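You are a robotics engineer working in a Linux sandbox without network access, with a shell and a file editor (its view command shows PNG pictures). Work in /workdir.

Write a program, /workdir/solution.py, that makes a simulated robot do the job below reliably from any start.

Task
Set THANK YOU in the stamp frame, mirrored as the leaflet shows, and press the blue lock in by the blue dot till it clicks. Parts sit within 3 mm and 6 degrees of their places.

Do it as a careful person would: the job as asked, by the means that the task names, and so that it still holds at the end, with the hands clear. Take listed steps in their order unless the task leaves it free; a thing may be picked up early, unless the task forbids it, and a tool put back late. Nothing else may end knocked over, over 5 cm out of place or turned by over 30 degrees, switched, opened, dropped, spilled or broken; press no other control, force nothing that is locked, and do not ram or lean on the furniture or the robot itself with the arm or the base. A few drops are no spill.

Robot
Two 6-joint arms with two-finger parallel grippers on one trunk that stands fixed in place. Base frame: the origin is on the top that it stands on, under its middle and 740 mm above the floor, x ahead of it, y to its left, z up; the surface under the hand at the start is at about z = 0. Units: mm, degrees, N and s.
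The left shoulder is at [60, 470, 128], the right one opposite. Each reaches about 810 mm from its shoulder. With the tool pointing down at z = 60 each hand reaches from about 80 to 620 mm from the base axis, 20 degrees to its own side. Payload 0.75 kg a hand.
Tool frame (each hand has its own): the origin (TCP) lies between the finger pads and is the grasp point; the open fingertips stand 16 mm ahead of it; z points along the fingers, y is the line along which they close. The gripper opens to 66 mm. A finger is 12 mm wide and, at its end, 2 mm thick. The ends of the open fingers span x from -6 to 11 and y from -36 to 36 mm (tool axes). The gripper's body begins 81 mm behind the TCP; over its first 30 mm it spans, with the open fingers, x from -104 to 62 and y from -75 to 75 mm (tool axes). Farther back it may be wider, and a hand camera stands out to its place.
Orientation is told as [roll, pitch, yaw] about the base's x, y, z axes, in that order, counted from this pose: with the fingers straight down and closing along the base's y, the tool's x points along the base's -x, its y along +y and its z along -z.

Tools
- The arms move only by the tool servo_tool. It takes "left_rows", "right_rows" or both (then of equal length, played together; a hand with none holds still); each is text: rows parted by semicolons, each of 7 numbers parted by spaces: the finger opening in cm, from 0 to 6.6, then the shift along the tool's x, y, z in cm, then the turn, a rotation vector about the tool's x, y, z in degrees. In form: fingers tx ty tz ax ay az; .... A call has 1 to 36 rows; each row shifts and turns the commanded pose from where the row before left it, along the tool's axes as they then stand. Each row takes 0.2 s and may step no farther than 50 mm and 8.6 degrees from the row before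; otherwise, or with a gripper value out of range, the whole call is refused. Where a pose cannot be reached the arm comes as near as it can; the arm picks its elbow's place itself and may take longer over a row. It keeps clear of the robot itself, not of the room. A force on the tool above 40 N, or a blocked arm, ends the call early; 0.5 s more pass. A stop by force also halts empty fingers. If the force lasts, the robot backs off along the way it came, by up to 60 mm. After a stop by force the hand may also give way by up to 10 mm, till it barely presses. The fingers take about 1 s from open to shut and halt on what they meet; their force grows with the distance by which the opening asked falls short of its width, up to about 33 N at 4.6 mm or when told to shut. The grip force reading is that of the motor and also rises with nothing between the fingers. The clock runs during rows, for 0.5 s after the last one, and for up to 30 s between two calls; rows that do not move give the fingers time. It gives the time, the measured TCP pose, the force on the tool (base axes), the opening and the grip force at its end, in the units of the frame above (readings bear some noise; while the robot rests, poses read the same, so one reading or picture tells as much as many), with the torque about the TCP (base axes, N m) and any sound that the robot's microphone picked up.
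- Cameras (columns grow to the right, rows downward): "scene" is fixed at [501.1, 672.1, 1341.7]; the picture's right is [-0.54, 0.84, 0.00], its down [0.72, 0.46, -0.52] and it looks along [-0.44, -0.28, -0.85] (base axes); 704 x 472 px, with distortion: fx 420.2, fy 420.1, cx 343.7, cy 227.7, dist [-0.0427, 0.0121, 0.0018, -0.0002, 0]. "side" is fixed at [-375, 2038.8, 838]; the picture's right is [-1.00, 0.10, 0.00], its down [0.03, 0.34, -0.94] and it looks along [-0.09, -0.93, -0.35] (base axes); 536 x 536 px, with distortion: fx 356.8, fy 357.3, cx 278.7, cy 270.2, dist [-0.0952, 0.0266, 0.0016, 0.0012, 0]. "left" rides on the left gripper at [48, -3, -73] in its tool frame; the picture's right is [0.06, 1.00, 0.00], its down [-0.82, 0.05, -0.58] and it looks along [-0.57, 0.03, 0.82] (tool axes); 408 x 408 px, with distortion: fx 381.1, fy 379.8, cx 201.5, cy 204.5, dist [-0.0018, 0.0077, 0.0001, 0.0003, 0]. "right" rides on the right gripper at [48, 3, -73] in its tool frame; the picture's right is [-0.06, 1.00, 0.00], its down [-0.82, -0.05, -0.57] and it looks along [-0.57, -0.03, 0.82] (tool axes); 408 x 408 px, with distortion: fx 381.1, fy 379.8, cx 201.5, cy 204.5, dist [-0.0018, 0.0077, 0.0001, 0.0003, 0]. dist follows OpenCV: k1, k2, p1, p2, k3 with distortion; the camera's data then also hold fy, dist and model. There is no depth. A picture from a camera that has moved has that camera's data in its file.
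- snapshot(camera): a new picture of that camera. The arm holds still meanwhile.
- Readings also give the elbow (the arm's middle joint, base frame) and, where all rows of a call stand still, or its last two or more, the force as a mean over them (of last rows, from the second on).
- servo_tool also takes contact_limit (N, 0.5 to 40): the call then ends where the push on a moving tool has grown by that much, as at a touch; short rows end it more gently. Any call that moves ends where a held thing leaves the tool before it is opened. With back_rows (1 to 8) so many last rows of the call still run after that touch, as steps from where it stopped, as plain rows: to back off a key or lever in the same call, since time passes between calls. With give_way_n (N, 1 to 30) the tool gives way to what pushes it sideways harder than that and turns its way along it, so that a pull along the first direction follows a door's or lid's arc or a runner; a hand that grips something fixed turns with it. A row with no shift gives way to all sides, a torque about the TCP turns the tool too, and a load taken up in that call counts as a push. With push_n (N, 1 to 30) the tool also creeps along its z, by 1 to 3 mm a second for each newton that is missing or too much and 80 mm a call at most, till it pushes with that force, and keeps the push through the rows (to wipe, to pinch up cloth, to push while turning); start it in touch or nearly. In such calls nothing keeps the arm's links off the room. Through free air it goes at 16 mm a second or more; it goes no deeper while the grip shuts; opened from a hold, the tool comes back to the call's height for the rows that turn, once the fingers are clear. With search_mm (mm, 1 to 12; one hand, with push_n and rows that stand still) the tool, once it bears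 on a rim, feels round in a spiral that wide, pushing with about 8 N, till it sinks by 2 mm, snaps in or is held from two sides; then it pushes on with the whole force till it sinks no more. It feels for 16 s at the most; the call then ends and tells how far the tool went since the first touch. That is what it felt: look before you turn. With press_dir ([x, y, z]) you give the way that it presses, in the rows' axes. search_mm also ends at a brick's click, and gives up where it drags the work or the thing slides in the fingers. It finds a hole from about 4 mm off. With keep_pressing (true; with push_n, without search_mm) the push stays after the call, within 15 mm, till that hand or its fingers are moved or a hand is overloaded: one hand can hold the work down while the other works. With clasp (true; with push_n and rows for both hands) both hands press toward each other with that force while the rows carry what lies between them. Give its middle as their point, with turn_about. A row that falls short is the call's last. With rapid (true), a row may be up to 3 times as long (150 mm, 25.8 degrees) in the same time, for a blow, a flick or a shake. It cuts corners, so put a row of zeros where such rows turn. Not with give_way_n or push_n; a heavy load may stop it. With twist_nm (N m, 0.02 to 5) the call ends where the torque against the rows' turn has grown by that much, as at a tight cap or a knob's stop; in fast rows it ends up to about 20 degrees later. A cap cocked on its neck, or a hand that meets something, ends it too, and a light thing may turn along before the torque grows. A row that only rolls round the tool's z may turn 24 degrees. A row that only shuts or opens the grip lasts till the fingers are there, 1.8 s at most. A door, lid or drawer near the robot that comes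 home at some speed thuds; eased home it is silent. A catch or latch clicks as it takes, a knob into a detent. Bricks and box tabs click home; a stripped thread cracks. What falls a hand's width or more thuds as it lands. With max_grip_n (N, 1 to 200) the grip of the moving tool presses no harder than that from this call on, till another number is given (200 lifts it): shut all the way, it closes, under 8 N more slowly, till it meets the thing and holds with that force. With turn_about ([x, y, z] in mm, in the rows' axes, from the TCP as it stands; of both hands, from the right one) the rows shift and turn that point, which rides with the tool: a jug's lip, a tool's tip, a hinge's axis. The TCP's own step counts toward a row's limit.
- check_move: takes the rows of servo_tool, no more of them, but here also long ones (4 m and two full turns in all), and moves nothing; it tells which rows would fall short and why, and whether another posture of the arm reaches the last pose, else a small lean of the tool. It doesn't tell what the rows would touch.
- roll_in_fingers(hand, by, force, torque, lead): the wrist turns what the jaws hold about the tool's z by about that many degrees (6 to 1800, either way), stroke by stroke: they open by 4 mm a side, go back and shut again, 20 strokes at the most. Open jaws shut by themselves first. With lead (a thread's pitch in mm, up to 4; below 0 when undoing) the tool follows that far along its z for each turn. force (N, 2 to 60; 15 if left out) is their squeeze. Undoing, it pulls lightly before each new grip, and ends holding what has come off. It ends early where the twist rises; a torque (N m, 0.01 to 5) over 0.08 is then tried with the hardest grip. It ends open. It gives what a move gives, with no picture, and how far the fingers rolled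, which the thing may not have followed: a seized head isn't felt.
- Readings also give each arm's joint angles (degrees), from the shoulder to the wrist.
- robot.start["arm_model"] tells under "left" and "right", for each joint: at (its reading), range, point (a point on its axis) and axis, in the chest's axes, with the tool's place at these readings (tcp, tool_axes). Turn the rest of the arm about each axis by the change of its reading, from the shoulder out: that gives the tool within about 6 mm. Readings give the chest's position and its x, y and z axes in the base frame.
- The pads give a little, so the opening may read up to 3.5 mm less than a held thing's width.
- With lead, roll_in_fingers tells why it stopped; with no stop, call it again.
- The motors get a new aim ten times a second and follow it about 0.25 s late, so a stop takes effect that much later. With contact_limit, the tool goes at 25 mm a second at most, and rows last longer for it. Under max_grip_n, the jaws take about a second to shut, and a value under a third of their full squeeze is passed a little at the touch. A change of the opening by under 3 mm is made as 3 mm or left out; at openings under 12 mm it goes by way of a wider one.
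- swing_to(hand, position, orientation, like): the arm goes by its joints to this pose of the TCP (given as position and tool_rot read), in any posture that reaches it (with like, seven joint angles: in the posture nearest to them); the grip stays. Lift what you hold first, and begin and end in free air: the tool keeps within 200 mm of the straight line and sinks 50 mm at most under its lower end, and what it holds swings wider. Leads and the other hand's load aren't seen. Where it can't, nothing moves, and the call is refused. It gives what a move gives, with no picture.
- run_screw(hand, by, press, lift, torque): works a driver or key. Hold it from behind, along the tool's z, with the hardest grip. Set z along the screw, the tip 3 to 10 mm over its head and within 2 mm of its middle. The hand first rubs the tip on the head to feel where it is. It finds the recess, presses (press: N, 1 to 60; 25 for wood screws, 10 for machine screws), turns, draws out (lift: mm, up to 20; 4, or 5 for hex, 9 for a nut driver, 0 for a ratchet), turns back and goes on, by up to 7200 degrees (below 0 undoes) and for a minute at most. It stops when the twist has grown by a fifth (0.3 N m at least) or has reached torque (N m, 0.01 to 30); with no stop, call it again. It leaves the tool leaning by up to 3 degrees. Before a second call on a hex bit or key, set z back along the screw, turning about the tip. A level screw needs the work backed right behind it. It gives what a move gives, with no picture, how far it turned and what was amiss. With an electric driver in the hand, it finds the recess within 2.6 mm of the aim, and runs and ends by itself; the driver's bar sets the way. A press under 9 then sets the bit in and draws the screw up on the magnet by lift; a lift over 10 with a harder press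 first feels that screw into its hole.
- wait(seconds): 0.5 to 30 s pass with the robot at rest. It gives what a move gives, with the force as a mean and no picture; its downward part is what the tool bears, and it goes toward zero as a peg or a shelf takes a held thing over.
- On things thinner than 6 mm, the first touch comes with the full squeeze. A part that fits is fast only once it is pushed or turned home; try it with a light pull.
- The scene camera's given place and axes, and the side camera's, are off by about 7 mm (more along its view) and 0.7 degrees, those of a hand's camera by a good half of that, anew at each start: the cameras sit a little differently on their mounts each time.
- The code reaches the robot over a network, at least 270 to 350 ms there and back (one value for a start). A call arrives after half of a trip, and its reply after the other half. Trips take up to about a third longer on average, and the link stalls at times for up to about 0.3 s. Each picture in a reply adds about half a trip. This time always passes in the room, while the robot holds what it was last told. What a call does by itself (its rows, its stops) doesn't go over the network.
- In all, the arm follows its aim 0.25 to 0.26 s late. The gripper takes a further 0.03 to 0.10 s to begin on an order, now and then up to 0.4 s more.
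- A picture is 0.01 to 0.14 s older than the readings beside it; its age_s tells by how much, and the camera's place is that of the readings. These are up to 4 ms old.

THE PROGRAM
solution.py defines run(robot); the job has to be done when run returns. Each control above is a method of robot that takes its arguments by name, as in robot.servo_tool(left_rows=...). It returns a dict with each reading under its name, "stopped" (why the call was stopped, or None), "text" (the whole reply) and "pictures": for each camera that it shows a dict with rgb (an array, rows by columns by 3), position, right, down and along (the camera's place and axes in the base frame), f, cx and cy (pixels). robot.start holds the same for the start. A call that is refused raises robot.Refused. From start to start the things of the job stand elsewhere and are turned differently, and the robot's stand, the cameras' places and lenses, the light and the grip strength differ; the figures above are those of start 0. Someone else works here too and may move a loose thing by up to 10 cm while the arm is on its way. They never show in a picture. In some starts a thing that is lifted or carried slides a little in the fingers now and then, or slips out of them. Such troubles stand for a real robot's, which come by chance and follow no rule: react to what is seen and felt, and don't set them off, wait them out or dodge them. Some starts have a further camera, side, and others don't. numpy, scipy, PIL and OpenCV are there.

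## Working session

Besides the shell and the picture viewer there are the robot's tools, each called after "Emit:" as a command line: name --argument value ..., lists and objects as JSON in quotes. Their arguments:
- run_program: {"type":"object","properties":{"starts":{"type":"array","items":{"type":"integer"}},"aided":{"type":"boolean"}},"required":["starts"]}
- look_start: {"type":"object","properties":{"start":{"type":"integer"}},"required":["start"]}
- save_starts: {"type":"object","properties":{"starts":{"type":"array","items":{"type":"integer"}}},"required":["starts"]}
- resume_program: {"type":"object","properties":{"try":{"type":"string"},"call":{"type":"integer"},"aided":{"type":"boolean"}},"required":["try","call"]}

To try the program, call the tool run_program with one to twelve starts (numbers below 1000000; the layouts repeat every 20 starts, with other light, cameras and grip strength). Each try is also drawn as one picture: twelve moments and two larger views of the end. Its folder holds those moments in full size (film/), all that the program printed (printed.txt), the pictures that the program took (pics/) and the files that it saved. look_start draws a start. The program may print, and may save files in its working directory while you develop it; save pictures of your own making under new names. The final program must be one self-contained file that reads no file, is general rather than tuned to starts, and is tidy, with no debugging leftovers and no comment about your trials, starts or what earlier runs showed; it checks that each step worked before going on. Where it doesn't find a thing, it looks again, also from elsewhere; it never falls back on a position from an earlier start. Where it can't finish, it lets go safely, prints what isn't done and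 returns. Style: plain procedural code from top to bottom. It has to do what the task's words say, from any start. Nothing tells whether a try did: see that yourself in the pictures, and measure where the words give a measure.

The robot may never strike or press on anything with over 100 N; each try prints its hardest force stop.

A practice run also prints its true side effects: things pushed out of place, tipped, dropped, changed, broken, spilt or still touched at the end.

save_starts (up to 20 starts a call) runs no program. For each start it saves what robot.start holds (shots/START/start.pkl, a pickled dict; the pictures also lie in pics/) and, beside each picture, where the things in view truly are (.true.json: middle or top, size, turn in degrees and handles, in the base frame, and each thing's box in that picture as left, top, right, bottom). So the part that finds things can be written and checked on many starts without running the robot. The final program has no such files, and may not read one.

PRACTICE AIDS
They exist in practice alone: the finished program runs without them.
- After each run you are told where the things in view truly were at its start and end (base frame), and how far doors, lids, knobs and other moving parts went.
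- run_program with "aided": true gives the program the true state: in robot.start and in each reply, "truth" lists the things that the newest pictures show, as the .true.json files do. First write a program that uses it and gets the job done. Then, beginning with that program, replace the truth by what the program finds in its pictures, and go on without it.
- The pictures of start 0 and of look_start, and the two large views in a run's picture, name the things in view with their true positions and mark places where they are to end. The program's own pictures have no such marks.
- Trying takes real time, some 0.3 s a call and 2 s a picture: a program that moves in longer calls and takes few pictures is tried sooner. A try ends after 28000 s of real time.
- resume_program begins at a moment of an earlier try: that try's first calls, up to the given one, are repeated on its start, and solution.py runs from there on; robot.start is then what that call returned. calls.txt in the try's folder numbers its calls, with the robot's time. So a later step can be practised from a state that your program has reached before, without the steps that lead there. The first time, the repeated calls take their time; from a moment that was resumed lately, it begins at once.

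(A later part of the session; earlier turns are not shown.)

```bash
cd /workdir && cat p5.py
```

```text
# ---------------------------------------------------------------- finding the parts

def family(name):
    return 'unread' if name in STROKES else name


def pixels_per_mm(view, point):
    return view.focal.mean() / max((point - view.camera[:3, 3]) @ view.camera[:3, 2], 20)


def table_scale(view):
    return pixels_per_mm(view, backproject(view, view.centre, 20))


def material_maps(world, view):
    """For each family of parts, how much each pixel looks like it. Glare beside a letter block may be part of it."""
    frame = cover(view, [carry(world.frame, CORNERS * FRAME_SIZE)], 3)
    letters = np.where(frame, np.maximum(view.wood, view.pink), view.warm)
    letters = cv2.morphologyEx((letters * view.free).astype(np.float32), cv2.MORPH_CLOSE, disc(1))
    beside = cv2.dilate(cv2.erode(letters, disc(1)), disc(6 * table_scale(view)))
    letters = np.maximum(letters, 0.8 * view.glare * beside * view.free)
    return dict(unread=letters, lock=view.blue, spacer=None)


def ground_height(world, point):
    for pose, size, top in [(world.frame, CHANNEL_SIZE, CHANNEL_FLOOR), (world.frame, FRAME_SIZE, FRAME_TOP),
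                            (world.board, BOARD_SIZE, BOARD_TOP)]:
        if (np.abs(carry(invert(pose), point[None])[0, :2]) < size[:2] / 2).all():
            return top
    return 0.0


def half_height(poses, sizes):
    return (np.abs(poses[..., 2, :3]) * sizes).sum(-1) / 2


def squared_up(pose):
    """The pose turned the least that makes one of its faces level."""
    axis = np.abs(pose[2, :3]).argmax()
    up = pose[:3, axis] * np.sign(pose[2, axis])
    return nudge(pose, np.r_[0, 0, 0, unit(np.cross(up, Z)) * np.arccos(min(up[2], 1))])


def lean(pose):
    return np.arccos(min(np.abs(pose[2, :3]).max(), 1))


def along_ray(view, poses, heights):
    """The poses moved along their lines of sight to given heights."""
    eye, offsets = view.camera[:3, 3], poses[..., :3, 3] - view.camera[:3, 3]
    return make_pose(poses[..., :3, :3], eye + offsets * ((heights - eye[2]) / offsets[..., 2])[..., None])


def uncovered(view, depth, points):
    """Whether the points within a part are in the picture, with nothing before the part."""
    return in_sight(view, depth, points + 8 * unit(view.camera[:3, 3] - points))


def whiteness(view, poses, size):
    """How much the uppermost face of each box is white, and brighter than what lies beyond its four sides."""
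    order = (np.abs(poses[:, 2, :3]).argmax(1)[:, None] + [1, 2, 0]) % 3
    axes = np.take_along_axis(np.swapaxes(poses[:, :3, :3], 1, 2), order[..., None], 1)
    axes = axes * np.where(axes[:, 2:, 2:] < 0, -1, 1)
    rim = np.array([[[a, b, 1] if k else [b, a, 1] for b in (-0.6, 0, 0.6)] for k in (0, 1) for a in (-1, 1)]).reshape(-1, 3)
    inner, outer = [project(view, (rim * size[order][:, None] / 2 + np.trunc(rim) * [out, out, 0]) @ axes + poses[:, None, :3, 3])
                    for out in (-2, 2.5)]
    light = sample(view.light, inner)
    sides = np.sort(ramp((light - sample(view.light, outer)).reshape(-1, 4, 3).mean(2), 0, 0.15), 1)
    return sides[:, 1] * (0.6 + 0.4 * sides[:, 0]) * (sample(view.white, inner) * ramp(light, -0.15, 0.1)).mean(1)


def fit_part(view, name, starts, widths, resting, depth, material, reaches, spacing=4):
    """Fits a part from several starts, and gives the results from the best down."""
    scale = pixels_per_mm(view, starts[0, :3, 3])
    tip = np.where(resting, 0.7, 25) * DEG
    spread = np.column_stack(np.broadcast_arrays(8, 8, np.where(resting, 1.5, 3), tip, tip, 25 * DEG, 0.2 * (name == 'unread')))
    reaches = [max(reach * scale, 1) for reach in reaches]
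    fit = fit_edges(view, part_edges(name, spacing), starts, spread, reaches, depth, material, widths / SIZES[name][0])
    sizes = SIZES[name] * np.column_stack([fit.stretch, np.ones((len(starts), 2))])
    points = carry(fit.poses, INNARDS * sizes[:, None])
    shown = uncovered(view, depth, points)
    if name == 'spacer':
        filled = whiteness(view, fit.poses, SIZES[name])
    else:
        filled = (sample(material, project(view, points)) * shown).sum(1) / (shown.sum(1) + 0.1)
    merits = fit.score * filled * (fit.seen / scale) ** 0.4 * np.where(resting, 1, 0.88) * (np.abs(sizes[:, 0] - 22) < 11)
    return [SimpleNamespace(name=name, pose=fit.poses[k], size=sizes[k], resting=resting[k], merit=merits[k],
                            outline=fit.score[k], score=fit.score[k] * filled[k], shown=shown[k].mean(), match=0, doubts=0)
            for k in np.argsort(-merits)]


def refit(view, guesses, depth, material, reaches=(2, 1.2, 0.7, 0.5, 0.4)):
    starts, widths, resting = map(np.array, zip(*[(guess.pose, guess.size[0], guess.resting) for guess in guesses]))
    return fit_part(view, guesses[0].name, starts, widths, resting, depth, material, reaches)


@functools.cache
def postures():
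    """Ways for a box to lie, on a face or tipped about a level edge, and whether each is on a face."""
    faces = [turn(Z, 0), turn(X, np.pi / 2), turn(Y, np.pi / 2)]
    tipped = [face @ turn(axis, angle * DEG) for face, axis in zip(faces + faces[:1], (X, Y, Z, Y))
              for angle in (-60, -30, 30, 60)]
    tipped = tipped[:4] + tipped[-4:] + [faces[1] @ turn(Z, angle * DEG) for angle in (-60, -30, 30, 60)]
    poses = turn(Z, np.arange(0, 180, 15) * DEG) @ np.array(faces + tipped)[:, None]
    return poses.reshape(-1, 4, 4), np.arange(poses.shape[0] * 12) < 36


def find_box(world, view, name, pixel, depth, material):
    """The boxes that fit best around a pixel, in whatever way they lie."""
    poses, resting = postures()
    spot = backproject(view, pixel, 20)
    grounds = {ground_height(world, spot + offset) for offset in grid([-14, 0, 14], [-14, 0, 14], [0])}
    starts = []
    for ground, width in itertools.product(sorted(grounds), (18, 24) if name == 'unread' else SIZES[name][:1]):
        heights = ground + half_height(poses, np.r_[width, SIZES[name][1:]])
        chosen = resting | (ground == min(grounds) and width != 18)
        starts.append((along_ray(view, shift(spot) @ poses, heights)[chosen], np.full(chosen.sum(), width), resting[chosen]))
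    rough = fit_part(view, name, *map(np.concatenate, zip(*starts)), depth, material, (5, 4, 2.5, 1.5, 1), spacing=9)
    best = [guess for guess in rough if guess.resting][:14] + [guess for guess in rough if not guess.resting][:12]
    fits = refit(view, [settled(world, view, guess) for guess in best], depth, material)
    return sorted(fits, key=lambda fit: -fit.merit * (1 if fit.resting or len(grounds) > 1 else 0.85))


def settled(world, view, guess):
    """The guess put down on the ground, and on a face if it nearly is."""
    resting = guess.resting or lean(guess.pose) < 6 * DEG
    pose = squared_up(guess.pose) if resting else guess.pose
    corners = carry(pose, CORNERS * guess.size)
    if resting:
        height = ground_height(world, pose[:3, 3]) + half_height(pose, guess.size)
    else:
        height = pose[2, 3] + max(ground_height(world, corner) - corner[2] for corner in corners[np.argsort(corners[:, 2])[:2]])
    return SimpleNamespace(**{**vars(guess), 'pose': along_ray(view, pose, height), 'resting': resting})


@functools.cache
def letter_patterns():
    """Points on a face, in parts of its size, and each letter's ink there."""
    points = grid(*[np.linspace(-0.44, 0.44, 20)] * 2)
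    inks = np.array([sample(cv2.GaussianBlur(ink_picture(letter) * 1.0, (0, 0), 7), (points * SIZES[letter][:2] * 8 + 128)[None])[0]
                     for letter in STROKES])
    return points, unit(inks - inks.mean(1, keepdims=True))


def face_matches(view, surface, size, depth, least_facing=0.25):
    """How well a face of a box matches each letter. None if it isn't in view."""
    points, inks = letter_patterns()
    spots = carry(surface, np.column_stack([points * size[:2], np.full(len(points), 0.8)]))
    if unit(view.camera[:3, 3] - surface[:3, 3]) @ surface[:3, 2] < least_facing or in_sight(view, depth, spots[None]).mean() < 0.85:
        return None
    dark = -sample(view.light, project(view, spots)[None])[0]
    return dict(zip(STROKES, inks @ unit(dark - dark.mean()) * (dark.std() > 0.12)))


def read_letter(view, box, depth):
    """The likeliest letters on the box's faces, each with the pose that it would give the part."""
    faces = [turn(Z, 0), turn(X, np.pi)] + [turn(axis, side * np.pi / 2) for axis in (X, Y) for side in (-1, 1)]
    readings = []
    for face, quarter in itertools.product(faces, range(4)):
        facing = face @ turn(Z, quarter * np.pi / 2)
        size = np.abs(box.size @ facing[:3, :3])
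        surface = box.pose @ facing @ shift(Z * size[2] / 2)
        readings += [(match - 0.005 * np.abs(size - SIZES[letter]).sum(), letter, surface)
                     for letter, match in (face_matches(view, surface, size, depth) or {}).items()]
    readings = sorted(readings, key=lambda reading: -reading[0])[:4]
    return [SimpleNamespace(name=letter, size=SIZES[letter], pose=surface @ shift(-Z * SIZES[letter][2] / 2),
                            resting=box.resting, match=match) for match, letter, surface in readings if match > 0.35]


def letter_match(view, part, depth):
    return max([guess.match for guess in read_letter(view, part, depth)
                if guess.name == part.name and guess.pose[:3, 1] @ part.pose[:3, 1] > 0.9], default=0)


def identify(world, view, boxes, depth, material):
    """The letter that one of the boxes shows, fitted by its strokes, or None."""
    guesses = sorted([guess for box in boxes for guess in read_letter(view, box, depth)], key=lambda guess: -guess.match)
    best = None
    for name in list(dict.fromkeys(guess.name for guess in guesses))[:3]:
        fit = refit(view, [settled(world, view, guess) for guess in guesses if guess.name == name][:6], depth, material)[0]
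        fit.match = letter_match(view, fit, depth)
        if fit.match > 0.7 and (best is None or fit.match * fit.score > best.match * best.score):
            best = fit
    return best


def find_part(world, view, name, pixel, depth, material):
    """The part around a pixel. The lock's top can't be seen, so it is taken to be where it last was."""
    boxes = find_box(world, view, name, pixel, depth, material)
    if name == 'lock' and name in world.last_seen:
        boxes[0].pose = nearest_turn(boxes[0].pose, box_turns(), world.last_seen[name])
    return name == 'unread' and identify(world, view, boxes[:6], depth, material) or boxes[0]


def follow(world, view, thing, depth, material):
    """What the picture shows where a thing was: the thing again, another, or None.
    In the hand's shadow a thing loses its colour, so a clear outline will do. A letter that is turned away keeps its name."""
    near = [SimpleNamespace(**{**vars(thing), 'pose': shift(offset) @ thing.pose, 'resting': resting})
            for offset in np.vstack([0 * X, 3 * X, -3 * X, 3 * Y, -3 * Y]) for resting in {thing.resting, True}]
    same = refit(view, [settled(world, view, guess) for guess in near], depth, material, (3, 2, 1.2, 0.7, 0.5, 0.4))[0]
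    same.match = letter_match(view, same, depth) if thing.name in STROKES else 0
    same.score = max(same.score, same.outline - 0.2)
    if same.match > 0.8 and same.score > 0.5:
        return same
    found = find_part(world, view, family(thing.name), project(view, thing.pose[:3, 3]), depth, material)
    turned_away = unit(view.camera[:3, 3] - same.pose[:3, 3]) @ same.pose[:3, 2] < 0.5
    loyalty = 1.5 if turned_away and same.name != found.name == 'unread' else 1.2
    return max([part for part in (same, found) if convincing(world, part)], default=None,
               key=lambda part: part.merit * (loyalty if part is same else 1) * (1.6 if part.match > 0.7 else 1))


def plain_top_shows(world, view, name):
    """Whether the picture has the colour of the spacer or the lock where its top would be in the line."""
    colour = view.blue if name == 'lock' else view.white * ramp(view.light, -0.8, -0.5)
    top = carry(world.frame @ slot(name), grid([-0.3, -0.15, 0], [-0.3, 0, 0.3], [0.5]) * SIZES[name])
    return sample(colour, project(view, top)[None]).mean() > 0.6


def follow_into_line(world, view, thing, depth, material):
    """Counts a part as set once a picture shows it at its place, and gives back one that is still loose.
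    It shows few edges there, so it gets three looks."""
    if thing.name in STROKES:
        near = [SimpleNamespace(**{**vars(thing), 'pose': squared_up(thing.pose) @ shift(X * along), 'resting': True})
                for along in (0, -3, 3)]
        same = refit(view, near, depth, material)[0]
        shows = letter_match(view, same, depth) > 0.72 - 0.1 * thing.doubts
    else:
        same, shows = thing, plain_top_shows(world, view, thing.name)
        same.pose = nearest_turn(world.frame @ slot(thing.name), box_turns(), thing.pose)
    if not shows:
        thing.doubts += 1
        return thing if thing.doubts < 3 else None
    if is_next(world, same) and in_line(world, same) and same.name != 'lock':
        world.count += 1
        return None
    return same


def check_line(world, view, depth):
    """The fingers work beside the last parts of the line. If three pictures running show something else in a
    letter's place, it and those behind it count as loose again."""
    for name in [name for name in LINE[:world.count][-2:] if name in STROKES]:
        face = world.frame @ slot(name) @ shift(Z * SIZES[name][2] / 2)
        matches = face_matches(view, face, SIZES[name], depth, 0.6)
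        if matches is not None:
            world.doubts[name] = 0 if matches[name] > 0.35 else world.doubts.get(name, 0) + 1
            if name == LINE[world.count - 1]:
                world.line_seen = world.doubts[name] == 0
        if world.doubts.get(name) == 3:
            world.things += [SimpleNamespace(name=loose, pose=world.frame @ slot(loose), size=SIZES[loose], resting=True,
                                             score=0.5, shown=0.5, match=0, doubts=0)
                             for loose in LINE[LINE.index(name):world.count]]
            world.count, world.doubts, world.line_seen = LINE.index(name), {}, False
            return


def intrudes(part, boxes):
    points = carry(part.pose, INNARDS * part.size)
    return any(box_distance(points, *box).min() < -2 for box in boxes)


def convincing(world, part):
    """Whether a fit is good, near the board, and not in the place of something solid."""
    return (part.score > (0.2 if part.match > 0.78 else 0.38) and part.shown > 0.5
            and box_distance(part.pose[:3, 3], world.board, BOARD_SIZE) < 170
            and not intrudes(part, frame_boxes(world) + line_boxes(world)))


def sight_leaflet(world, view, depth):
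    """Fits the line on which the leaflet stands."""
    edges = np.array(edge_line(-200 * X, 200 * X, 8, (-Y, -Y), -Z))
    offsets = np.arange(-24, 25, 6)
    starts = shift(offsets[:, None] * world.board[:3, 1]) @ world.leaflet
    paper = view.white * ramp(view.light, -0.2, 0.1)
    fit = fit_edges(view, edges, starts, np.r_[8, 0, 0, 0, 0, 1 * DEG, 0], [6, 4, 2, 1.3, 1.3], depth, paper)
    best = (fit.score - 0.004 * np.abs(offsets)).argmax()
    if fit.score[best] > 0.45 and fit.seen[best] > 120:
        world.leaflet = fit.poses[best]


def find_shift(view, edges, steps, spread, depth, material):
    """Fits edges that are given in the view's own axes, from some steps away. The farther a fit lies, the more of
    the edges it has to show. Gives the pose, its score and the pixels seen."""
    fit = fit_edges(view, edges, nudge(np.eye(4), steps), spread, [7, 5, 3, 2, 1.5, 1.5], depth, material)
    moved = length(fit.poses[:, :3, 3])
    scores = fit.score * np.minimum(fit.seen / (0.7 * fit.seen.max() + 1), 1) - 0.15 * ramp(moved, 1, 9)
    scores *= moved < 3.5 + (fit.score * fit.seen / 45) ** 2
    best = scores.argmax()
    return fit.poses[best], scores[best], fit.seen[best]


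def line_edges(world):
    """The edges of the frame and of the letters set in it, in the frame's axes."""
    edges = [frame_edges()]
    for name in set(LINE[:world.count]) & set(STROKES):
        ink = part_edges(name, 3)[part_edges(name, 3)[:, 5, 0] == 1]
        ink[:, 0] += slot(name)[:3, 3]
        edges.append(ink)
    return np.vstack(edges)


def follow_frame(world, view, depth):
    """Follows the frame, for the board may slide: across the channel by its long edges, and along it by its ends,
    its dot and the letters in it. False if it isn't seen."""
    dark = np.maximum(view.warm, view.grey) * ramp(view.light, 0, -0.3)
    edges = line_edges(world)
    lengthwise = np.abs(unit(edges[:, 1])[:, 0])
    long_edges, cross_edges = edges[(lengthwise > 0.99) & (edges[:, 5, 0] == 0)], edges[lengthwise < 0.8]
    spread = np.r_[0, 2.5, 1, 0.15 * DEG, 0.15 * DEG, 1 * DEG, 0]
    for places, headings in [([-3, 0, 3], [0]), (range(-24, 25, 6), [-4, 0, 4])]:
        steps = grid([0], places, [0], [0], [0], np.array(headings) * DEG)
        across, score, seen = find_shift(seen_from(view, world.frame), long_edges, steps, spread, depth, dark)
        if score > 0.27 and seen > 180:
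            break
    else:
        return False
    pose, steps = world.frame @ across, grid(range(-21, 22, 3), *[[0]] * 5)
    along, score, seen = find_shift(seen_from(view, pose), cross_edges, steps, np.r_[2.5, [0] * 6], depth, dark)
    if score > 0.3 and seen > 40:
        pose = pose @ along
    world.frame = shift(pose[:3, 3]) @ turn(Z, np.arctan2(pose[1, 0], pose[0, 0]))
    seated = world.frame @ turn(Z, world.frame_turn) @ shift([0, 75, BOARD_TOP / 2 - pose[2, 3]])
    if length((seated - world.board)[:3, 3]) > 10:
        world.board = seated
    return True


def measure_grip(world, view):
    """Fits the held part between the fingers, in the tool's axes: where it was, unless it has plainly slid.
    A picture tells little about its tilt, so a turn has to be plainer than a shift."""
    arm, part = view.arm, view.arm.held
    material = material_maps(world, view)[family(part.name)]
    depth = depth_map(view, [(world.frame, FRAME_SIZE)] + part_boxes(world))
    local = seen_from(view, view.tool)
    edges, stretch = part_edges(part.name, 2), part.size[0] / SIZES[part.name][0]
    first, best = arm.grip, 0.2
    for places, tilts, give, tip, margin in [([0], [0], 1, 0.1, 0), (range(-6, 7, 3), [0], 2, 0.1, 0.06),
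                                             (range(-3, 4, 3), range(-12, 13, 6), 2, 3, 0.2),
                                             (range(-8, 13, 4), range(-48, 49, 12), 2.5, 6, 0.25)]:
        if best + margin > 0.92:
            break
        starts = nudge(first, grid(places, [0], places, [0], np.array(tilts) * DEG, [0]))
        spread = np.r_[give, 0.5, give, 0.5 * DEG, tip * DEG, 0.5 * DEG, 0]
        fit = fit_edges(local, edges, starts, spread, [9, 6, 4, 3, 2, 2], depth, material, np.full(len(starts), stretch))
        scores = fit.score * np.minimum(fit.seen / (0.7 * np.median(fit.seen) + 1), 1)
        if scores.max() > best + margin:
            arm.grip, best = fit.poses[scores.argmax()], scores.max()
    return best


def seed_maps(world, view, materials):
    """Where each family of parts may be: its colour, but not on the leaflet, the towel's stripes or the dark frame."""
    scale = table_scale(view)
    small, large = [np.ones((2 * round(size * scale) + 1,) * 2, np.uint8) for size in (2, 20)]
    sheet = carry(world.leaflet, grid(np.linspace(-0.5, 0.5, 9), [0], np.linspace(0, 1, 9)) * LEAFLET_SIZE)
    allowed = view.free & ~cover(view, [sheet], 2)
    towel = cv2.morphologyEx(cv2.morphologyEx(view.yellow.astype(np.uint8), cv2.MORPH_OPEN, small), cv2.MORPH_CLOSE, large)
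    light = np.where(allowed, view.light, -3).astype(np.float32)
    pale = view.white * ramp(light - cv2.morphologyEx(light, cv2.MORPH_OPEN, large), 0.08, 0.22) * (light > 0.03) * (towel == 0)
    lit = np.where(cover(view, [carry(world.frame, CORNERS * FRAME_SIZE)], 3), ramp(view.light, -0.6, -0.35), 1)
    letters = materials['unread'] * lit * np.maximum(view.vivid, view.glare)
    return dict(unread=letters * allowed, lock=materials['lock'] * allowed, spacer=pale)


def top_side_up(world, pose):
    """The spacer's top bears no mark. It is taken to be up, or to point outward if the spacer has toppled off the board."""
    place = carry(invert(world.board), pose[None, :3, 3])[0]
    outward = world.board[:3, :2] @ unit(place[:2] - place[:2].clip(-BOARD_SIZE[:2] / 2, BOARD_SIZE[:2] / 2))
    poses = pose @ box_turns()
    return poses[(poses[:, :3, 2] @ (Z + 0.8 * outward + 0.05 * pose[:3, 2])).argmax()]


def keep(world, part):
    """Lists a loose part in place of those that it overlaps. A letter is known in one place only."""
    def overlaps(pose, size):
        return min(box_distance(pose[:3, 3], part.pose, part.size), box_distance(part.pose[:3, 3], pose, size)) < 2

    if any(overlaps(*box) for box in line_boxes(world)):
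        return
    world.things = [thing for thing in world.things if not overlaps(thing.pose, thing.size)]
    if part.name in STROKES:
        for twin in [part] if part.name in LINE[:world.count] else [thing for thing in world.things if thing.name == part.name]:
            twin.name = 'unread'
    if part.name == 'spacer':
        part.pose = top_side_up(world, part.pose)
    world.things.append(part)
    world.last_seen[part.name] = part.pose


def observe(world, view):
    """Brings the frame's place and the list of loose things up to date with a picture."""
    load = [] if view.arm.held is None else [(view.tool @ view.arm.grip, view.arm.held.size)]
    view.shows_frame = follow_frame(world, view, depth_map(view, part_boxes(world) + load))
    if view.shows_frame:
        check_line(world, view, depth_map(view, part_boxes(world) + load))
    materials = material_maps(world, view)
    backdrop = depth_map(view, [(world.frame, FRAME_SIZE), (world.board, BOARD_SIZE)] + load)

    def depth_without(skip):
        return np.minimum(backdrop, depth_map(view, part_boxes(world, skip)))

    for thing in sorted(world.things, key=lambda thing: length(thing.pose[:3, 3] - view.camera[:3, 3])):
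        points = carry(thing.pose, INNARDS * thing.size)[None]
        if uncovered(view, backdrop, points).mean() > 0.7 and any(thing is other for other in world.things):
            depth = depth_without(thing)
            if uncovered(view, depth, points).mean() > min(thing.shown, 0.85):
                world.things = [other for other in world.things if other is not thing]
                follower = follow_into_line if in_line(world, thing) else follow
                part = follower(world, view, thing, depth, materials[family(thing.name)])
                if part is not None:
                    keep(world, part)
    sight_leaflet(world, view, depth_without(None))
    scale = table_scale(view)
    for name, seeds in seed_maps(world, view, materials).items():
        for _ in range(8):
            seeds = seeds * ~cover(view, [carry(pose, CORNERS * size) for pose, size in part_boxes(world) + load], 2 * scale)
            fill = cv2.GaussianBlur(seeds.astype(np.float32), (0, 0), 6 * scale, borderType=cv2.BORDER_CONSTANT)
            _, most, _, pixel = cv2.minMaxLoc(fill)
            if most < (0.35 if name == 'spacer' else 0.55):
                break
            part = find_part(world, view, name, np.array(pixel, float), depth_without(None), materials[name])
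            if convincing(world, part) and not intrudes(part, part_boxes(world) + load):
                keep(world, part)
            seeds = cv2.circle(seeds.astype(np.float32), pixel, round(13 * scale), 0, -1)
```

```bash
cd /workdir && cat p6.py p7.py
```

```text
# ---------------------------------------------------------------- planning

def symmetries(name):
    """The turns that leave a part fit for its place. The lock doesn't catch when it is upside down."""
    return box_turns()[:2 if name in ('H', 'N', 'O', 'spacer', 'lock') else 1]


def is_next(world, thing):
    return thing.name == LINE[world.count]


def in_line(world, thing):
    """Whether a part looks to be in the channel about at its place. The parts that follow push it home."""
    if thing.name not in LINE:
        return False
    turns = symmetries(thing.name) if thing.name in STROKES else box_turns()
    step = difference(nearest_turn(invert(world.frame) @ thing.pose, turns, np.eye(4)), slot(thing.name))
    return (np.abs(step[:3]) < [4, 4, 5]).all() and length(step[3:]) < 8 * DEG


def shortfall(gap, least, ample):
    """A cost that grows as a gap falls from ample to the least allowed."""
    return np.where(gap < least, np.inf, 3 * ramp(gap, ample, least) ** 2)


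def rate(arm, tools, hovers, opening, boxes):
    """The cost of tool poses and the poses above them: strain, slant, and want of room for the hand."""
    costs = strain(joints_for(arm, tools)) + 0.5 * strain(joints_for(arm, hovers)) + 1.5 * (1 + tools[:, 2, 2])
    for points, least, ample in [(finger_points(opening), 0, 7), (body_points(), 5, 20)]:
        possible = np.isfinite(costs)
        costs[possible] += shortfall(clearance(tools[possible], points, boxes), least, ample)
    return costs


def staying_bonus(arm, hovers):
    """Favours the plan that the hand is already following."""
    steps = difference(hovers, whereabouts(arm))
    return 1.0 * ramp(length(steps[:, 3:]), 20 * DEG, 6 * DEG) * ramp(length(steps[:, :2]), 90, 10)


def raised(poses, sizes):
    """The shift that lifts parts at these poses above all the others."""
    return shift(Z * (PARTS_TOP + 10 + half_height(poses, sizes) - poses[..., 2, 3])[..., None])


def turns_left(name, poses):
    """How many quarter turns it takes to stand parts at these poses up. An unread part should lie."""
    if name == 'unread':
        return 1 + 0.5 * np.abs(poses[..., 2, 2])
    return np.arccos(np.clip((poses[..., None, :, :] @ symmetries(name))[..., 2, 2].max(-1), -1, 1)) / (np.pi / 2)


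def slot_plans(world, arm, part, grips, opening):
    """For each grip, the cost of setting the part straight into the frame, and the turn that it goes in with.
    The shut fingers should not meet the line before the part does, and the camera should see the part's side."""
    costs = np.full((len(grips), len(symmetries(part.name))), np.inf)
    if is_next(world, part):
        place = world.frame @ slot(part.name)
        tools = place @ invert(grips[:, None] @ symmetries(part.name))
        upright = (tools[..., 2, 2] < -np.cos(24 * DEG)) & (np.abs(tools[..., :3, 1] @ place[:3, 1]) > 0.95)
        if upright.any():
            tools = tools[upright]
            hovers = raised(place, part.size) @ shift(-ENTRY_GAP * place[:3, 0]) @ tools
            gaps = clearance(shift(2 * Z) @ tools, finger_outline(), line_boxes(world))
            eyes = (invert(place) @ tools @ camera_mount(arm))[:, :3, 3]
            costs[upright] = (rate(arm, tools, hovers, opening, obstacles(world, part))
                              + shortfall(gaps, -1 if part.name == 'lock' else -4, 3)
                              + 2 * ramp(np.abs(eyes[:, 0]) - part.size[0] / 2, 28, 8))
            if arm.held is not None:
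                costs[upright] -= staying_bonus(arm, hovers)
    return costs.min(1), symmetries(part.name)[costs.argmin(1)]


def stances(part):
    """The six ways for a part to stand on the board, and what each costs in further handling."""
    faces = np.array([turn(Z, 0), turn(X, np.pi)] + [turn(axis, side * np.pi / 2) for axis in (X, Y) for side in (-1, 1)])
    return shift(Z * (BOARD_TOP + half_height(faces, part.size))[:, None]) @ faces, 6 + 12 * turns_left(part.name, faces)


def stance_costs(part, grips, opening):
    """What each stance would cost with each grip on an empty board."""
    poses, further = stances(part)
    tools = poses @ invert(grips)[:, None]
    costs = further + 1.5 * (1 + tools[..., 2, 2])
    for points, least, ample in [(finger_points(opening)[:8], 0, 7), (box_corners(HAND_BOXES), 5, 20)]:
        costs += shortfall((tools[..., 2, :3] @ points.T).min(-1) + tools[..., 2, 3] - BOARD_TOP, least, ample)
    return costs


def open_spots(world, part):
    """Spots on the board to put a part down on, with costs that favour room and easy reach."""
    spots = carry(world.board, grid(np.arange(-240, 241, 20), np.arange(-110, 111, 20), [-BOARD_TOP / 2]))
    boxes = part_boxes(world, part) + [(world.frame, FRAME_SIZE)]
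    room = np.min([box_distance(spots + 22 * Z, pose, size) for pose, size in boxes], 0)
    reach = strain(joints_for(world.arms[0], shift(spots + 60 * Z) @ turn(Z, -np.pi / 3) @ TOOL_DOWN))
    costs = 0.5 * shortfall(room, 28, 55) + ramp(room, 100, 30) + np.minimum(reach, 3) + world.whim[:len(spots)]
    chosen = []
    for k in np.argsort(costs)[:max(np.isfinite(costs).sum(), 1)]:
        if len(chosen) < 24 and all(length(spots[k] - spots[other]) > 35 for other in chosen):
            chosen.append(k)
    return spots[chosen], costs[chosen]


def onward_costs(world, part, places):
    """What it would cost to take a part up again from places of one stance: from above if it is upright, and
    else slanting in on its printing face, with the camera below or above the fingers."""
    alike = symmetries(part.name)
    places = places @ alike[(places[0] @ alike)[:, 2, 2].argmax()]
    rise = places[0, 2, 2]
    sides = places[:, :3, 2 if abs(rise) < 0.5 else 0]
    spots = shift(places[:, :3, 3] + 2 * Z) @ turn(Z, np.arctan2(sides[:, 1], sides[:, 0]))
    costs = []
    for slant, roll in [(54, np.pi), (36, 0)]:
        tools = spots @ turn(Y, slant * DEG * (rise < 0.5)) @ turn(Z, roll) @ TOOL_DOWN @ shift(-FINGERTIP)
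        costs.append(rate(world.arms[0], tools, tools @ shift(-60 * Z), 28 + 2 * FINGER_ROOM, obstacles(world, part)))
    return np.minimum(np.min(costs, 0), 10)


def board_plan(world, arm, part, grip, opening, spots):
    """The cheapest way to stand a held part on the board: its cost and the part's pose, or None."""
    poses, further = stances(part)
    bare, least, best = stance_costs(part, grip[None], opening)[0], np.inf, None
    for stance in np.argsort(bare):
        if bare[stance] >= least + 1:
            break
        places = (shift(spots[0])[:, None] @ turn(Z, np.arange(0, 360, 20) * DEG) @ poses[stance]).reshape(-1, 4, 4)
        tools = places @ invert(grip)
        hovers = raised(places, part.size) @ tools
        costs = further[stance] + np.repeat(spots[1], 18) + world.whim[:len(places)]
        costs += rate(arm, tools, hovers, opening, obstacles(world, part))
        if np.isfinite(costs).any():
            costs[np.isfinite(costs)] += 0.7 * onward_costs(world, part, places[np.isfinite(costs)])
        if arm.held is not None:
            costs -= staying_bonus(arm, hovers)
        if costs.min() < least:
            least, best = costs.min(), places[costs.argmin()]
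    return least, best


def grips_across(part, axis):
    """Grips that close along one of the part's axes, as its poses in the tool's axes, by orientation
    and by the fingertips' place on it. Also what each costs for a poor hold."""
    across = [turn(Z, np.pi / 2), turn(Z, 0), turn(X, np.pi / 2)][axis]
    turns = (turn(Y, np.arange(0, 360, 7.5) * DEG) @ np.array([across, turn(X, np.pi) @ across])[:, None]).reshape(-1, 4, 4)
    turns = turns[(part.pose @ invert(turns))[:, 2, 2] < -np.cos(58 * DEG)]
    offsets = grid([-8, -5, -2.5, 0, 2.5, 5, 8], [0], np.arange(-8, 11, 2))
    grips = shift(FINGERTIP + offsets) @ turns[:, None]
    pad = carry(invert(grips), FINGERTIP + grid([-3.5, 0, 3.5], [0], [-1, -4, -7, -10]))
    bite = ramp((part.size / 2 - np.abs(pad)).min(-1), -1.5, 2.5).mean(-1)
    return grips, shortfall(bite, 0.45, 1) + 0.003 * (offsets ** 2).sum(1)


def best_grasp(world, part, room):
    """The arm and grasp that bring a part toward its place at the least cost, or None. The open fingers have
    so much room on each side of it, and when shut they must not pinch a neighbour too. What failed counts against."""
    options = []
    for arm, axis in itertools.product(world.arms, range(3)):
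        opening = part.size[axis] + 2 * room
        grips, costs = grips_across(part, axis)
        good = np.isfinite(costs)
        if not good.any():
            continue
        tools = part.pose @ invert(grips[good])
        back = np.maximum((PARTS_TOP + 12 - carry(tools, FINGERTIP[None])[:, 0, 2]) / -tools[:, 2, 2], 40)
        hovers = tools @ shift(-Z * back[:, None])
        costs[good] += rate(arm, tools, hovers, opening, obstacles(world, part)) - staying_bonus(arm, hovers)
        costs[good] += 1.5 * shortfall(clearance(tools, finger_outline(), part_boxes(world, part)), 2, 9)
        for failed in world.failed_grasps:
            step = difference(tools, failed)
            costs[good] += 1.5 * ramp(length(step[:, 3:]), 40 * DEG, 10 * DEG) * (length(step[:, :3]) < 30)
        hover_poses, direct, staged = np.zeros_like(grips), np.full(costs.shape, np.inf), np.full(costs.shape, np.inf)
        hover_poses[good], good = hovers, np.isfinite(costs)
        if good.any():
            direct[good] = slot_plans(world, arm, part, grips[good], opening)[0]
            staged[good] = stance_costs(part, grips[good], opening).min(1)
        for row, k in enumerate((costs + np.minimum(direct, staged)).argmin(1)):
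            options.append(SimpleNamespace(arm=arm, grip=grips[row, k], hover=hover_poses[row, k], opening=opening,
                                           cost=costs[row, k], direct=direct[row, k], staged=staged[row, k]))
    options.sort(key=lambda option: option.cost + min(option.direct, option.staged))
    best, least, spots = None, np.inf, open_spots(world, part)
    for rank, option in enumerate(options):
        if option.cost + min(option.direct, option.staged) >= least - 0.1 * rank:
            break
        if option.staged < option.direct:
            option.staged = board_plan(world, option.arm, part, option.grip, option.opening, spots)[0]
        if option.cost + min(option.direct, option.staged) < least:
            best, least = option, option.cost + min(option.direct, option.staged)
    return best


# ---------------------------------------------------------------- handling

def successor(world, thing):
    """What the list now holds in a thing's place, or None."""
    same = [other for other in world.things if family(other.name) == family(thing.name)
            and length(other.pose[:3, 3] - thing.pose[:3, 3]) < 18]
    return min(same, key=lambda other: length(other.pose[:3, 3] - thing.pose[:3, 3]), default=None)


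def look_again(world, spot):
    """Looks closely at a spot, from a new direction each time."""
    view = look_at(world, world.arms, spot, 170, direction=np.r_[world.random.uniform(-0.5, 0.5, 2), 1])
    if view is not None:
        observe(world, view)


def withdraw(world, arm):
    rise(world, arm, -whereabouts(arm)[:3, 2])


def let_go(world, arm, place=None):
    """Opens the fingers, lists the part at its place or where the hand left it, draws back and looks."""
    part, width = arm.held, arm.held.size[closing_axis(arm.grip)]
    part.pose, part.shown, part.doubts = whereabouts(arm) @ arm.grip if place is None else place, 0.5, 0
    if holding(arm):
        keep(world, part)
    arm.held, world.line_seen = None, False
    set_fingers(world, arm, width + 2 * FINGER_ROOM)
    withdraw(world, arm)
    observe(world, look(world, arm))


def weigh_width(arm):
    """What the fingers' opening tells: the give of the pads, an unread block's width, or which side of the lock they hold."""
    part, axis = arm.held, closing_axis(arm.grip)
    width = arm.width + np.median(arm.gives or [PAD_GIVE])
    if part.name == 'unread' and axis == 0 and 12 < width < 32:
        part.size = np.r_[width, part.size[1:]]
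    elif part.name == 'lock' and axis > 0 and (width > 28.5) != (axis == 2):
        arm.grip = arm.grip @ turn(X, np.pi / 2)
    elif part.name in STROKES and abs(width - part.size[axis]) < 1.2:
        arm.gives.append(part.size[axis] - arm.width)
    return abs(width - part.size[axis]) < 3.5 or (part.name == 'unread' and 12 < width < 36)


def close_on(world, part, grasp):
    """Goes the last of the way, shuts the fingers and lifts, away from the line if the part stood at its end.
    False if they hold nothing of the part's width."""
    arm, axis = grasp.arm, closing_axis(grasp.grip)
    if not place_tool(world, arm, part.pose @ invert(grasp.grip), (2, 2, 2.5)):
        withdraw(world, arm)
        observe(world, look(world, arm))
        return False
    grip = invert(whereabouts(arm)) @ part.pose
    set_fingers(world, arm, 0)
    closing = grip[:3, axis] * np.sign(grip[1, axis])
    arm.held, arm.grip = part, nudge(grip, np.r_[-grip[1, 3] * Y, np.cross(closing, Y)])
    world.things = [thing for thing in world.things if thing is not part]
    if not weigh_width(arm):
        let_go(world, arm)
        return False
    rise(world, arm, Z - 0.12 * world.frame[:3, 0] * in_line(world, part))
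    return True


def pick_up(world, part):
    """Closes in on a part, looking at each stage, and plans anew after the first look or if it has moved.
    Gives the arm that holds it, or None."""
    name, planned_for = part.name, part.pose
    for stage in range(7):
        moved = difference(part.pose, planned_for)
        if stage < 2 or length(moved[:3]) > 4 or length(moved[3:]) > 8 * DEG:
            grasp, planned_for = best_grasp(world, part, FINGER_ROOM) or best_grasp(world, part, FINGER_ROOM / 2), part.pose
        if grasp is None:
            look_again(world, part.pose[:3, 3])
            return None
        arm, tool = grasp.arm, part.pose @ invert(grasp.grip)
        step = difference(invert(tool) @ whereabouts(arm), np.eye(4))
        short = FINGERTIP[2] + 5 - carry(grasp.grip, CORNERS * part.size)[:, 2].min()
        lined_up = stage > 0 and length(step[3:]) < 16 * DEG and length(step[:2]) < 18 and step[2] > -150
        if lined_up and step[2] > -short - 10 and length(step[3:]) < 9 * DEG and length(step[:2]) < 6:
            if close_on(world, part, grasp):
                return arm
            break
        arm.opening = grasp.opening
        if lined_up:
            glide(world, arm, tool @ shift(-short * Z))
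        else:
            for any_arm in world.arms:
                withdraw(world, any_arm)
            travel(world, arm, grasp.hover)
        observe(world, look(world, arm))
        part = successor(world, part)
        if part is None or part.name != name:
            break
    world.failed_grasps.append(tool)
    return None


def check_load(world, arm):
    """Looks at the held part and at what lies below it. None if the part is gone."""
    view = look(world, arm)
    if not holding(arm):
        return None
    measure_grip(world, view)
    observe(world, view)
    return view


def put_down(world, arm, place):
    """Lowers the held part until it stands on the board."""
    glide(world, arm, shift(8 * Z) @ place @ invert(arm.grip))
    for _ in range(3):
        glide(world, arm, shift(-2 * Z) @ place @ invert(arm.grip), pace=4)
        if (whereabouts(arm) @ arm.grip)[2, 3] < place[2, 3] + 2:
            break
        place = shift(-1.5 * Z) @ place


def tool_at(world, arm, along, above, tip=0.0):
    """The tool's pose that holds its part so far along the channel from its place and so far above it,
    tipped back from the line about its foot."""
    foot = shift(arm.held.size * [0.5, 0, -0.5])
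    return world.frame @ shift([along, 0, above]) @ slot(arm.held.name) @ foot @ turn(Y, -tip) @ invert(arm.grip @ foot)


def line_up(world, arm):
    """Holds the part just above the channel and short of the line, and corrects its place until one picture of
    part and frame shows it right. False if the part is gone, has tipped in the fingers, or is no longer the next."""
    for _ in range(3):
        place_tool(world, arm, tool_at(world, arm, -ENTRY_GAP, ENTRY_HEIGHT), (2, 0.8, 2.5))
        view = check_load(world, arm)
        if view is None or not is_next(world, arm.held):
            return False
        step = difference(invert(world.frame) @ view.tool @ arm.grip, slot(arm.held.name))
        if length(step[3:]) > 12 * DEG:
            return False
        if abs(step[1]) < 1 and length(step[3:]) < 2.5 * DEG and -2 < step[0] + ENTRY_GAP < 3.5:
            break
    return True


def set_in_channel(world, arm):
    """Lowers the held part into the channel and slides it up to the line. The lock has no room for that:
    its foot goes up to the line first, and down along its end. False if the part doesn't go in."""
    is_lock = arm.held.name == 'lock'
    for attempt in range(3):
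        if not line_up(world, arm):
            return False
        if is_lock:
            place_tool(world, arm, tool_at(world, arm, 0.5 + attempt, ENTRY_HEIGHT - 1, 3 * DEG), (1.2, 0.8, 2.5))
            glide(world, arm, tool_at(world, arm, 1.5 + attempt, 3, 2 * DEG), pace=3)
        else:
            glide(world, arm, tool_at(world, arm, -ENTRY_GAP, 3), pace=3)
        if difference(whereabouts(arm), tool_at(world, arm, 0, 0))[2] < 10:
            if not is_lock:
                glide(world, arm, tool_at(world, arm, 2, 1), pace=3)
            return True
        glide(world, arm, shift(8 * Z - 4 * is_lock * world.frame[:3, 0]) @ whereabouts(arm))
    return False


def press_lock(world, lock):
    """Presses on the lock with shut fingertips. The arm is soft: the deeper it aims, the harder it presses.
    A lock that doesn't click is upside down, and is listed so."""
    top = world.frame @ slot('lock') @ shift([-2, 0, lock.size[2] / 2])
    tools = top @ turn(Z, np.arange(4) * np.pi / 2) @ TOOL_DOWN @ shift(-FINGERTIP)
    hovers = shift(32 * Z) @ tools
    costs = [rate(arm, tools, hovers, 0, obstacles(world, lock)) - staying_bonus(arm, hovers) for arm in world.arms]
    index, best = np.unravel_index(np.argmin(costs), np.shape(costs))
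    arm, tool = world.arms[index], invert(world.frame) @ tools[best]
    arm.opening = WIDE_OPEN
    travel(world, arm, hovers[best])
    view = look(world, arm)
    observe(world, view)
    if not (successor(world, lock) is lock and world.line_seen and plain_top_shows(world, view, 'lock')):
        return
    set_fingers(world, arm, 0)
    for depth in (12, 15):
        if not world.clicked and place_tool(world, arm, shift(10 * Z) @ world.frame @ tool, (1.5, 1.5, 2.5)):
            glide(world, arm, shift(-depth * Z) @ world.frame @ tool, pace=3)
    if not world.clicked:
        lock.pose = world.last_seen['lock'] = lock.pose @ turn(X, np.pi)
    glide(world, arm, hovers[best])
    set_fingers(world, arm, WIDE_OPEN)


def as_it_hangs(arm, spots):
    """The held part's pose at the nearest spot, unturned, with it or the hand just touching the board."""
    here = whereabouts(arm)
    spot = spots[length(spots - here[:3, 3]).argmin()]
    drop = carry(here, hand_points(arm))[:, 2].min() - BOARD_TOP - 2
    return shift([*(spot - here[:3, 3])[:2], -drop]) @ here @ arm.grip


def deliver(world, arm):
    """Takes the held part into the frame if the grip allows it, and else to the board, turned toward upright."""
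    part, to_frame, refused = arm.held, True, False
    opening = part.size[closing_axis(arm.grip)] + 2 * FINGER_ROOM
    for stages_left in reversed(range(8)):
        if check_load(world, arm) is None:
            break
        spots = open_spots(world, part)
        cost, place = board_plan(world, arm, part, arm.grip, opening, spots)
        direct, symmetry = slot_plans(world, arm, part, arm.grip[None], opening)
        to_frame = to_frame and not refused and stages_left > 0 and direct[0] < cost + 2
        if to_frame:
            arm.grip = arm.grip @ symmetry[0]
            place = world.frame @ shift(-ENTRY_GAP * X) @ slot(part.name)
        elif place is None:
            place = as_it_hangs(arm, spots[0])
        hover = raised(place, part.size) @ place @ invert(arm.grip)
        step = difference(hover, whereabouts(arm))
        if length(step[:3]) > 30 or length(step[3:]) > 15 * DEG:
            travel(world, arm, hover)
            if stages_left:
                continue
        if not to_frame:
            put_down(world, arm, place)
            break
        if set_in_channel(world, arm):
            let_go(world, arm, world.frame @ slot(part.name))
            return
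        refused = True
        rise(world, arm)
    let_go(world, arm)
    if refused:
        look_again(world, (world.frame @ slot(part.name))[:3, 3])
```

```bash
cd /workdir && cat p9.py; cat build.sh; cat devtail.py | head -60
```

```text
# ---------------------------------------------------------------- the job

def tries_at(world, thing):
    """How often the robot has gone for something in this place since the line last grew."""
    return sum(count == world.count and length(thing.pose[:3, 3] - place) < 25 for count, place in world.tried)


def known(world, name):
    """The likeliest of the listed things with this name, or None."""
    named = [thing for thing in world.things if thing.name == name and (tries_at(world, thing) < 4 or in_line(world, thing))]
    return max(named, key=lambda thing: thing.score + in_line(world, thing) - 0.2 * tries_at(world, thing), default=None)


def survey(world):
    """Looks the board and its surroundings over, row by row."""
    spots = grid(np.linspace(290, -290, 5), [-135, 0, 125], [10]).reshape(5, 3, 3)
    spots[1::2] = spots[1::2, ::-1]
    for spot in carry(world.board, spots.reshape(-1, 3)):
        view = look_at(world, [world.arms[int(spot[1] < 0)]], spot, 290)
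        if view is not None:
            learn_grey(world, view)
            observe(world, view)


def search(world, name, scatter):
    """Looks for a part from new places, beginning where it was last seen, until it or a new unread block turns up."""
    unread = sum(thing.name == 'unread' for thing in world.things)
    start = world.last_seen.get(name, world.board)[:3, 3]
    spots = carry(world.board, grid(np.linspace(-420, 420, 7), [-260, -135, 0, 125], [10]))
    spots[:, :2] += world.random.normal(0, scatter, (len(spots), 2))
    for spot in [start * [1, 1, 0], *spots[np.argsort(length(spots - start))]]:
        view = look_at(world, world.arms, spot, 290)
        if view is not None:
            observe(world, view)
        if known(world, name) or (name in STROKES and sum(thing.name == 'unread' for thing in world.things) > unread):
            return


def examine(world, thing):
    """Looks at an unread block from above, and then at each of its sides. Gives it back if it is still unread."""
    axes = [axis * np.sign(axis[2] + 0.01) for axis in thing.pose[:3, [2, 1, 0]].T if abs(axis[2]) < 0.9]
    for direction in [Z] + [Z + 1.2 * side * unit(axis * [1, 1, 0]) for axis in axes[:2] for side in (1, -1)]:
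        view = look_at(world, world.arms, thing.pose[:3, 3], 170, direction=direction, leeway=12 * DEG)
        if view is not None:
            observe(world, view)
        thing = successor(world, thing)
        if thing is None or thing.name != 'unread':
            return None
    return thing


def move_part(world, part):
    world.whim = world.random.uniform(0, 0.3, 500)
    world.tried.append((world.count, part.pose[:3, 3]))
    arm = pick_up(world, part)
    if arm is not None:
        deliver(world, arm)
    for arm in world.arms:
        withdraw(world, arm)


def strays(world):
    """The loose things that lie in or on the frame, from the blue dot's end on."""
    things = [thing for thing in world.things if box_distance(thing.pose[:3, 3], world.frame, FRAME_SIZE + [0, 0, 80]) < 0]
    return sorted(things, key=lambda thing: thing.pose[:3, 3] @ world.frame[:3, 0])


def work_on(world, name, attempt):
    """Takes the next step toward setting a part."""
    part = known(world, name)
    unread = [thing for thing in world.things if thing.name == 'unread' and tries_at(world, thing) < 4]
    in_the_way = [thing for thing in strays(world) if tries_at(world, thing) < 3]
    if part is not None and in_line(world, part) and turns_left(name, part.pose) < 0.5:
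        if name == 'lock' and world.line_seen:
            press_lock(world, part)
        else:
            look_again(world, part.pose[:3, 3])
    elif in_the_way:
        move_part(world, in_the_way[0])
    elif part is not None:
        move_part(world, part)
    elif name in STROKES and unread:
        block = min(unread, key=lambda thing: abs(thing.size[0] - SIZES[name][0]) + 10 * tries_at(world, thing))
        world.tried.append((world.count, block.pose[:3, 3]))
        block = examine(world, block)
        if block is not None:
            move_part(world, block)
    else:
        search(world, name, min(8 * attempt, 40))
        world.tried = []


def make_world(robot):
    arms = [SimpleNamespace(hand=hand, calibration=np.zeros(16), skew=np.zeros(6), opening=WIDE_OPEN, rows=np.inf,
                            held=None, grip=None, gives=[], grey=np.zeros(3), greys=[]) for hand in SIDE]
    world = SimpleNamespace(robot=robot, arms=arms, things=[], last_seen={}, tried=[], failed_grasps=[], frame=None,
                            board=None, leaflet=None, count=0, doubts={}, line_seen=False, clicked=False,
                            random=np.random.default_rng(0))
    note_reply(world, robot.start)
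    for arm in arms:
        arm.command = arm.joints
    return world


def do_job(world):
    """Gives what is left undone, or None."""
    if not (find_frame(world) and calibrate(world)):
        return 'the stamp frame was not found, so nothing is set'
    world.leaflet = world.board @ shift([0, 180, -BOARD_TOP / 2]) @ turn(X, -LEAFLET_LEAN)
    survey(world)
    attempts = dict.fromkeys(LINE, 0)
    while not world.clicked and attempts[LINE[world.count]] < 24:
        name = LINE[world.count]
        work_on(world, name, attempts[name])
        attempts[name] += 1
    missing = LINE[world.count:-1] + ([] if world.clicked else ['lock'])
    return 'not set: ' + ', '.join(missing) if missing else None


def run(robot):
    world = make_world(robot)
    swing(world, world.arms[1], PARKED)
    undone = do_job(world)
    for arm in world.arms:
        move_joints(world, arm, PARKED)
    print('Not done: ' + undone if undone else 'THANK YOU is set and the lock has clicked.')
#!/bin/sh
# build.sh [final]
if [ "$1" = final ]; then cat p[1-9].py > solution.py; else cat p[1-9].py devtail.py devhooks.py > solution.py; fi
python -m py_compile solution.py


# ======== development logging only
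import pickle as _pk, time as _time, traceback as _tb, os as _os
np.set_printoptions(linewidth=220, suppress=True, precision=2)
_LOG = []
_DBG = []
def dbg(*a):
    _DBG.append('[%d] ' % len(_LOG) + ' '.join(str(x) for x in a))
class _Rec:
    def __init__(s, robot):
        s._r = robot; s.start = robot.start; s.Refused = robot.Refused
    def __getattr__(s, name):
        def call(**kw):
            try:
                r = getattr(s._r, name)(**kw)
            except s.Refused as e:
                _LOG.append((name, kw, 'REFUSED ' + str(e))); dbg('REFUSED', name, e); raise
            _LOG.append((name, kw, {k: v for k, v in r.items() if k != 'pictures'}))
            if name == 'snapshot':
                _LOG[-1][2]['pictures'] = {c: {**p, 'rgb': cv2.imencode('.png', p['rgb'])[1]} for c, p in r['pictures'].items()}
            else:
                extra = [l for l in r['text'].split('\n') if l and not l.startswith(('left_', 'right_', 'chest', 'time_s', 'left joints allow', 'right joints allow', 'stops so far'))]
                if extra or r['stopped']: dbg(name, 'STOPPED' if r['stopped'] else '', r['stopped'] or '', extra)
            return r
        return call
_run = run
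def _wrap(name, after):
    f = globals()[name]
    def g(*a, **k):
        r = f(*a, **k); after(r, *a, **k); return r
    globals()[name] = g
def _save(robot):
    _pk.dump(({k: v for k, v in robot.start.items() if k != 'pictures'}, _LOG), open('calls.pkl', 'wb'))
    open('dbg.txt', 'w').write('\n'.join(_DBG) + '\n')
def run(robot):
    t = _time.process_time()
    try:
        _run(_Rec(robot))
    except Exception:
        print(_tb.format_exc()[-1500:])
    finally:
        print('calls', len(_LOG), 'pics', sum(l[0] == 'snapshot' for l in _LOG), 'cpu %.0f' % (_time.process_time() - t))
        _save(robot)
```

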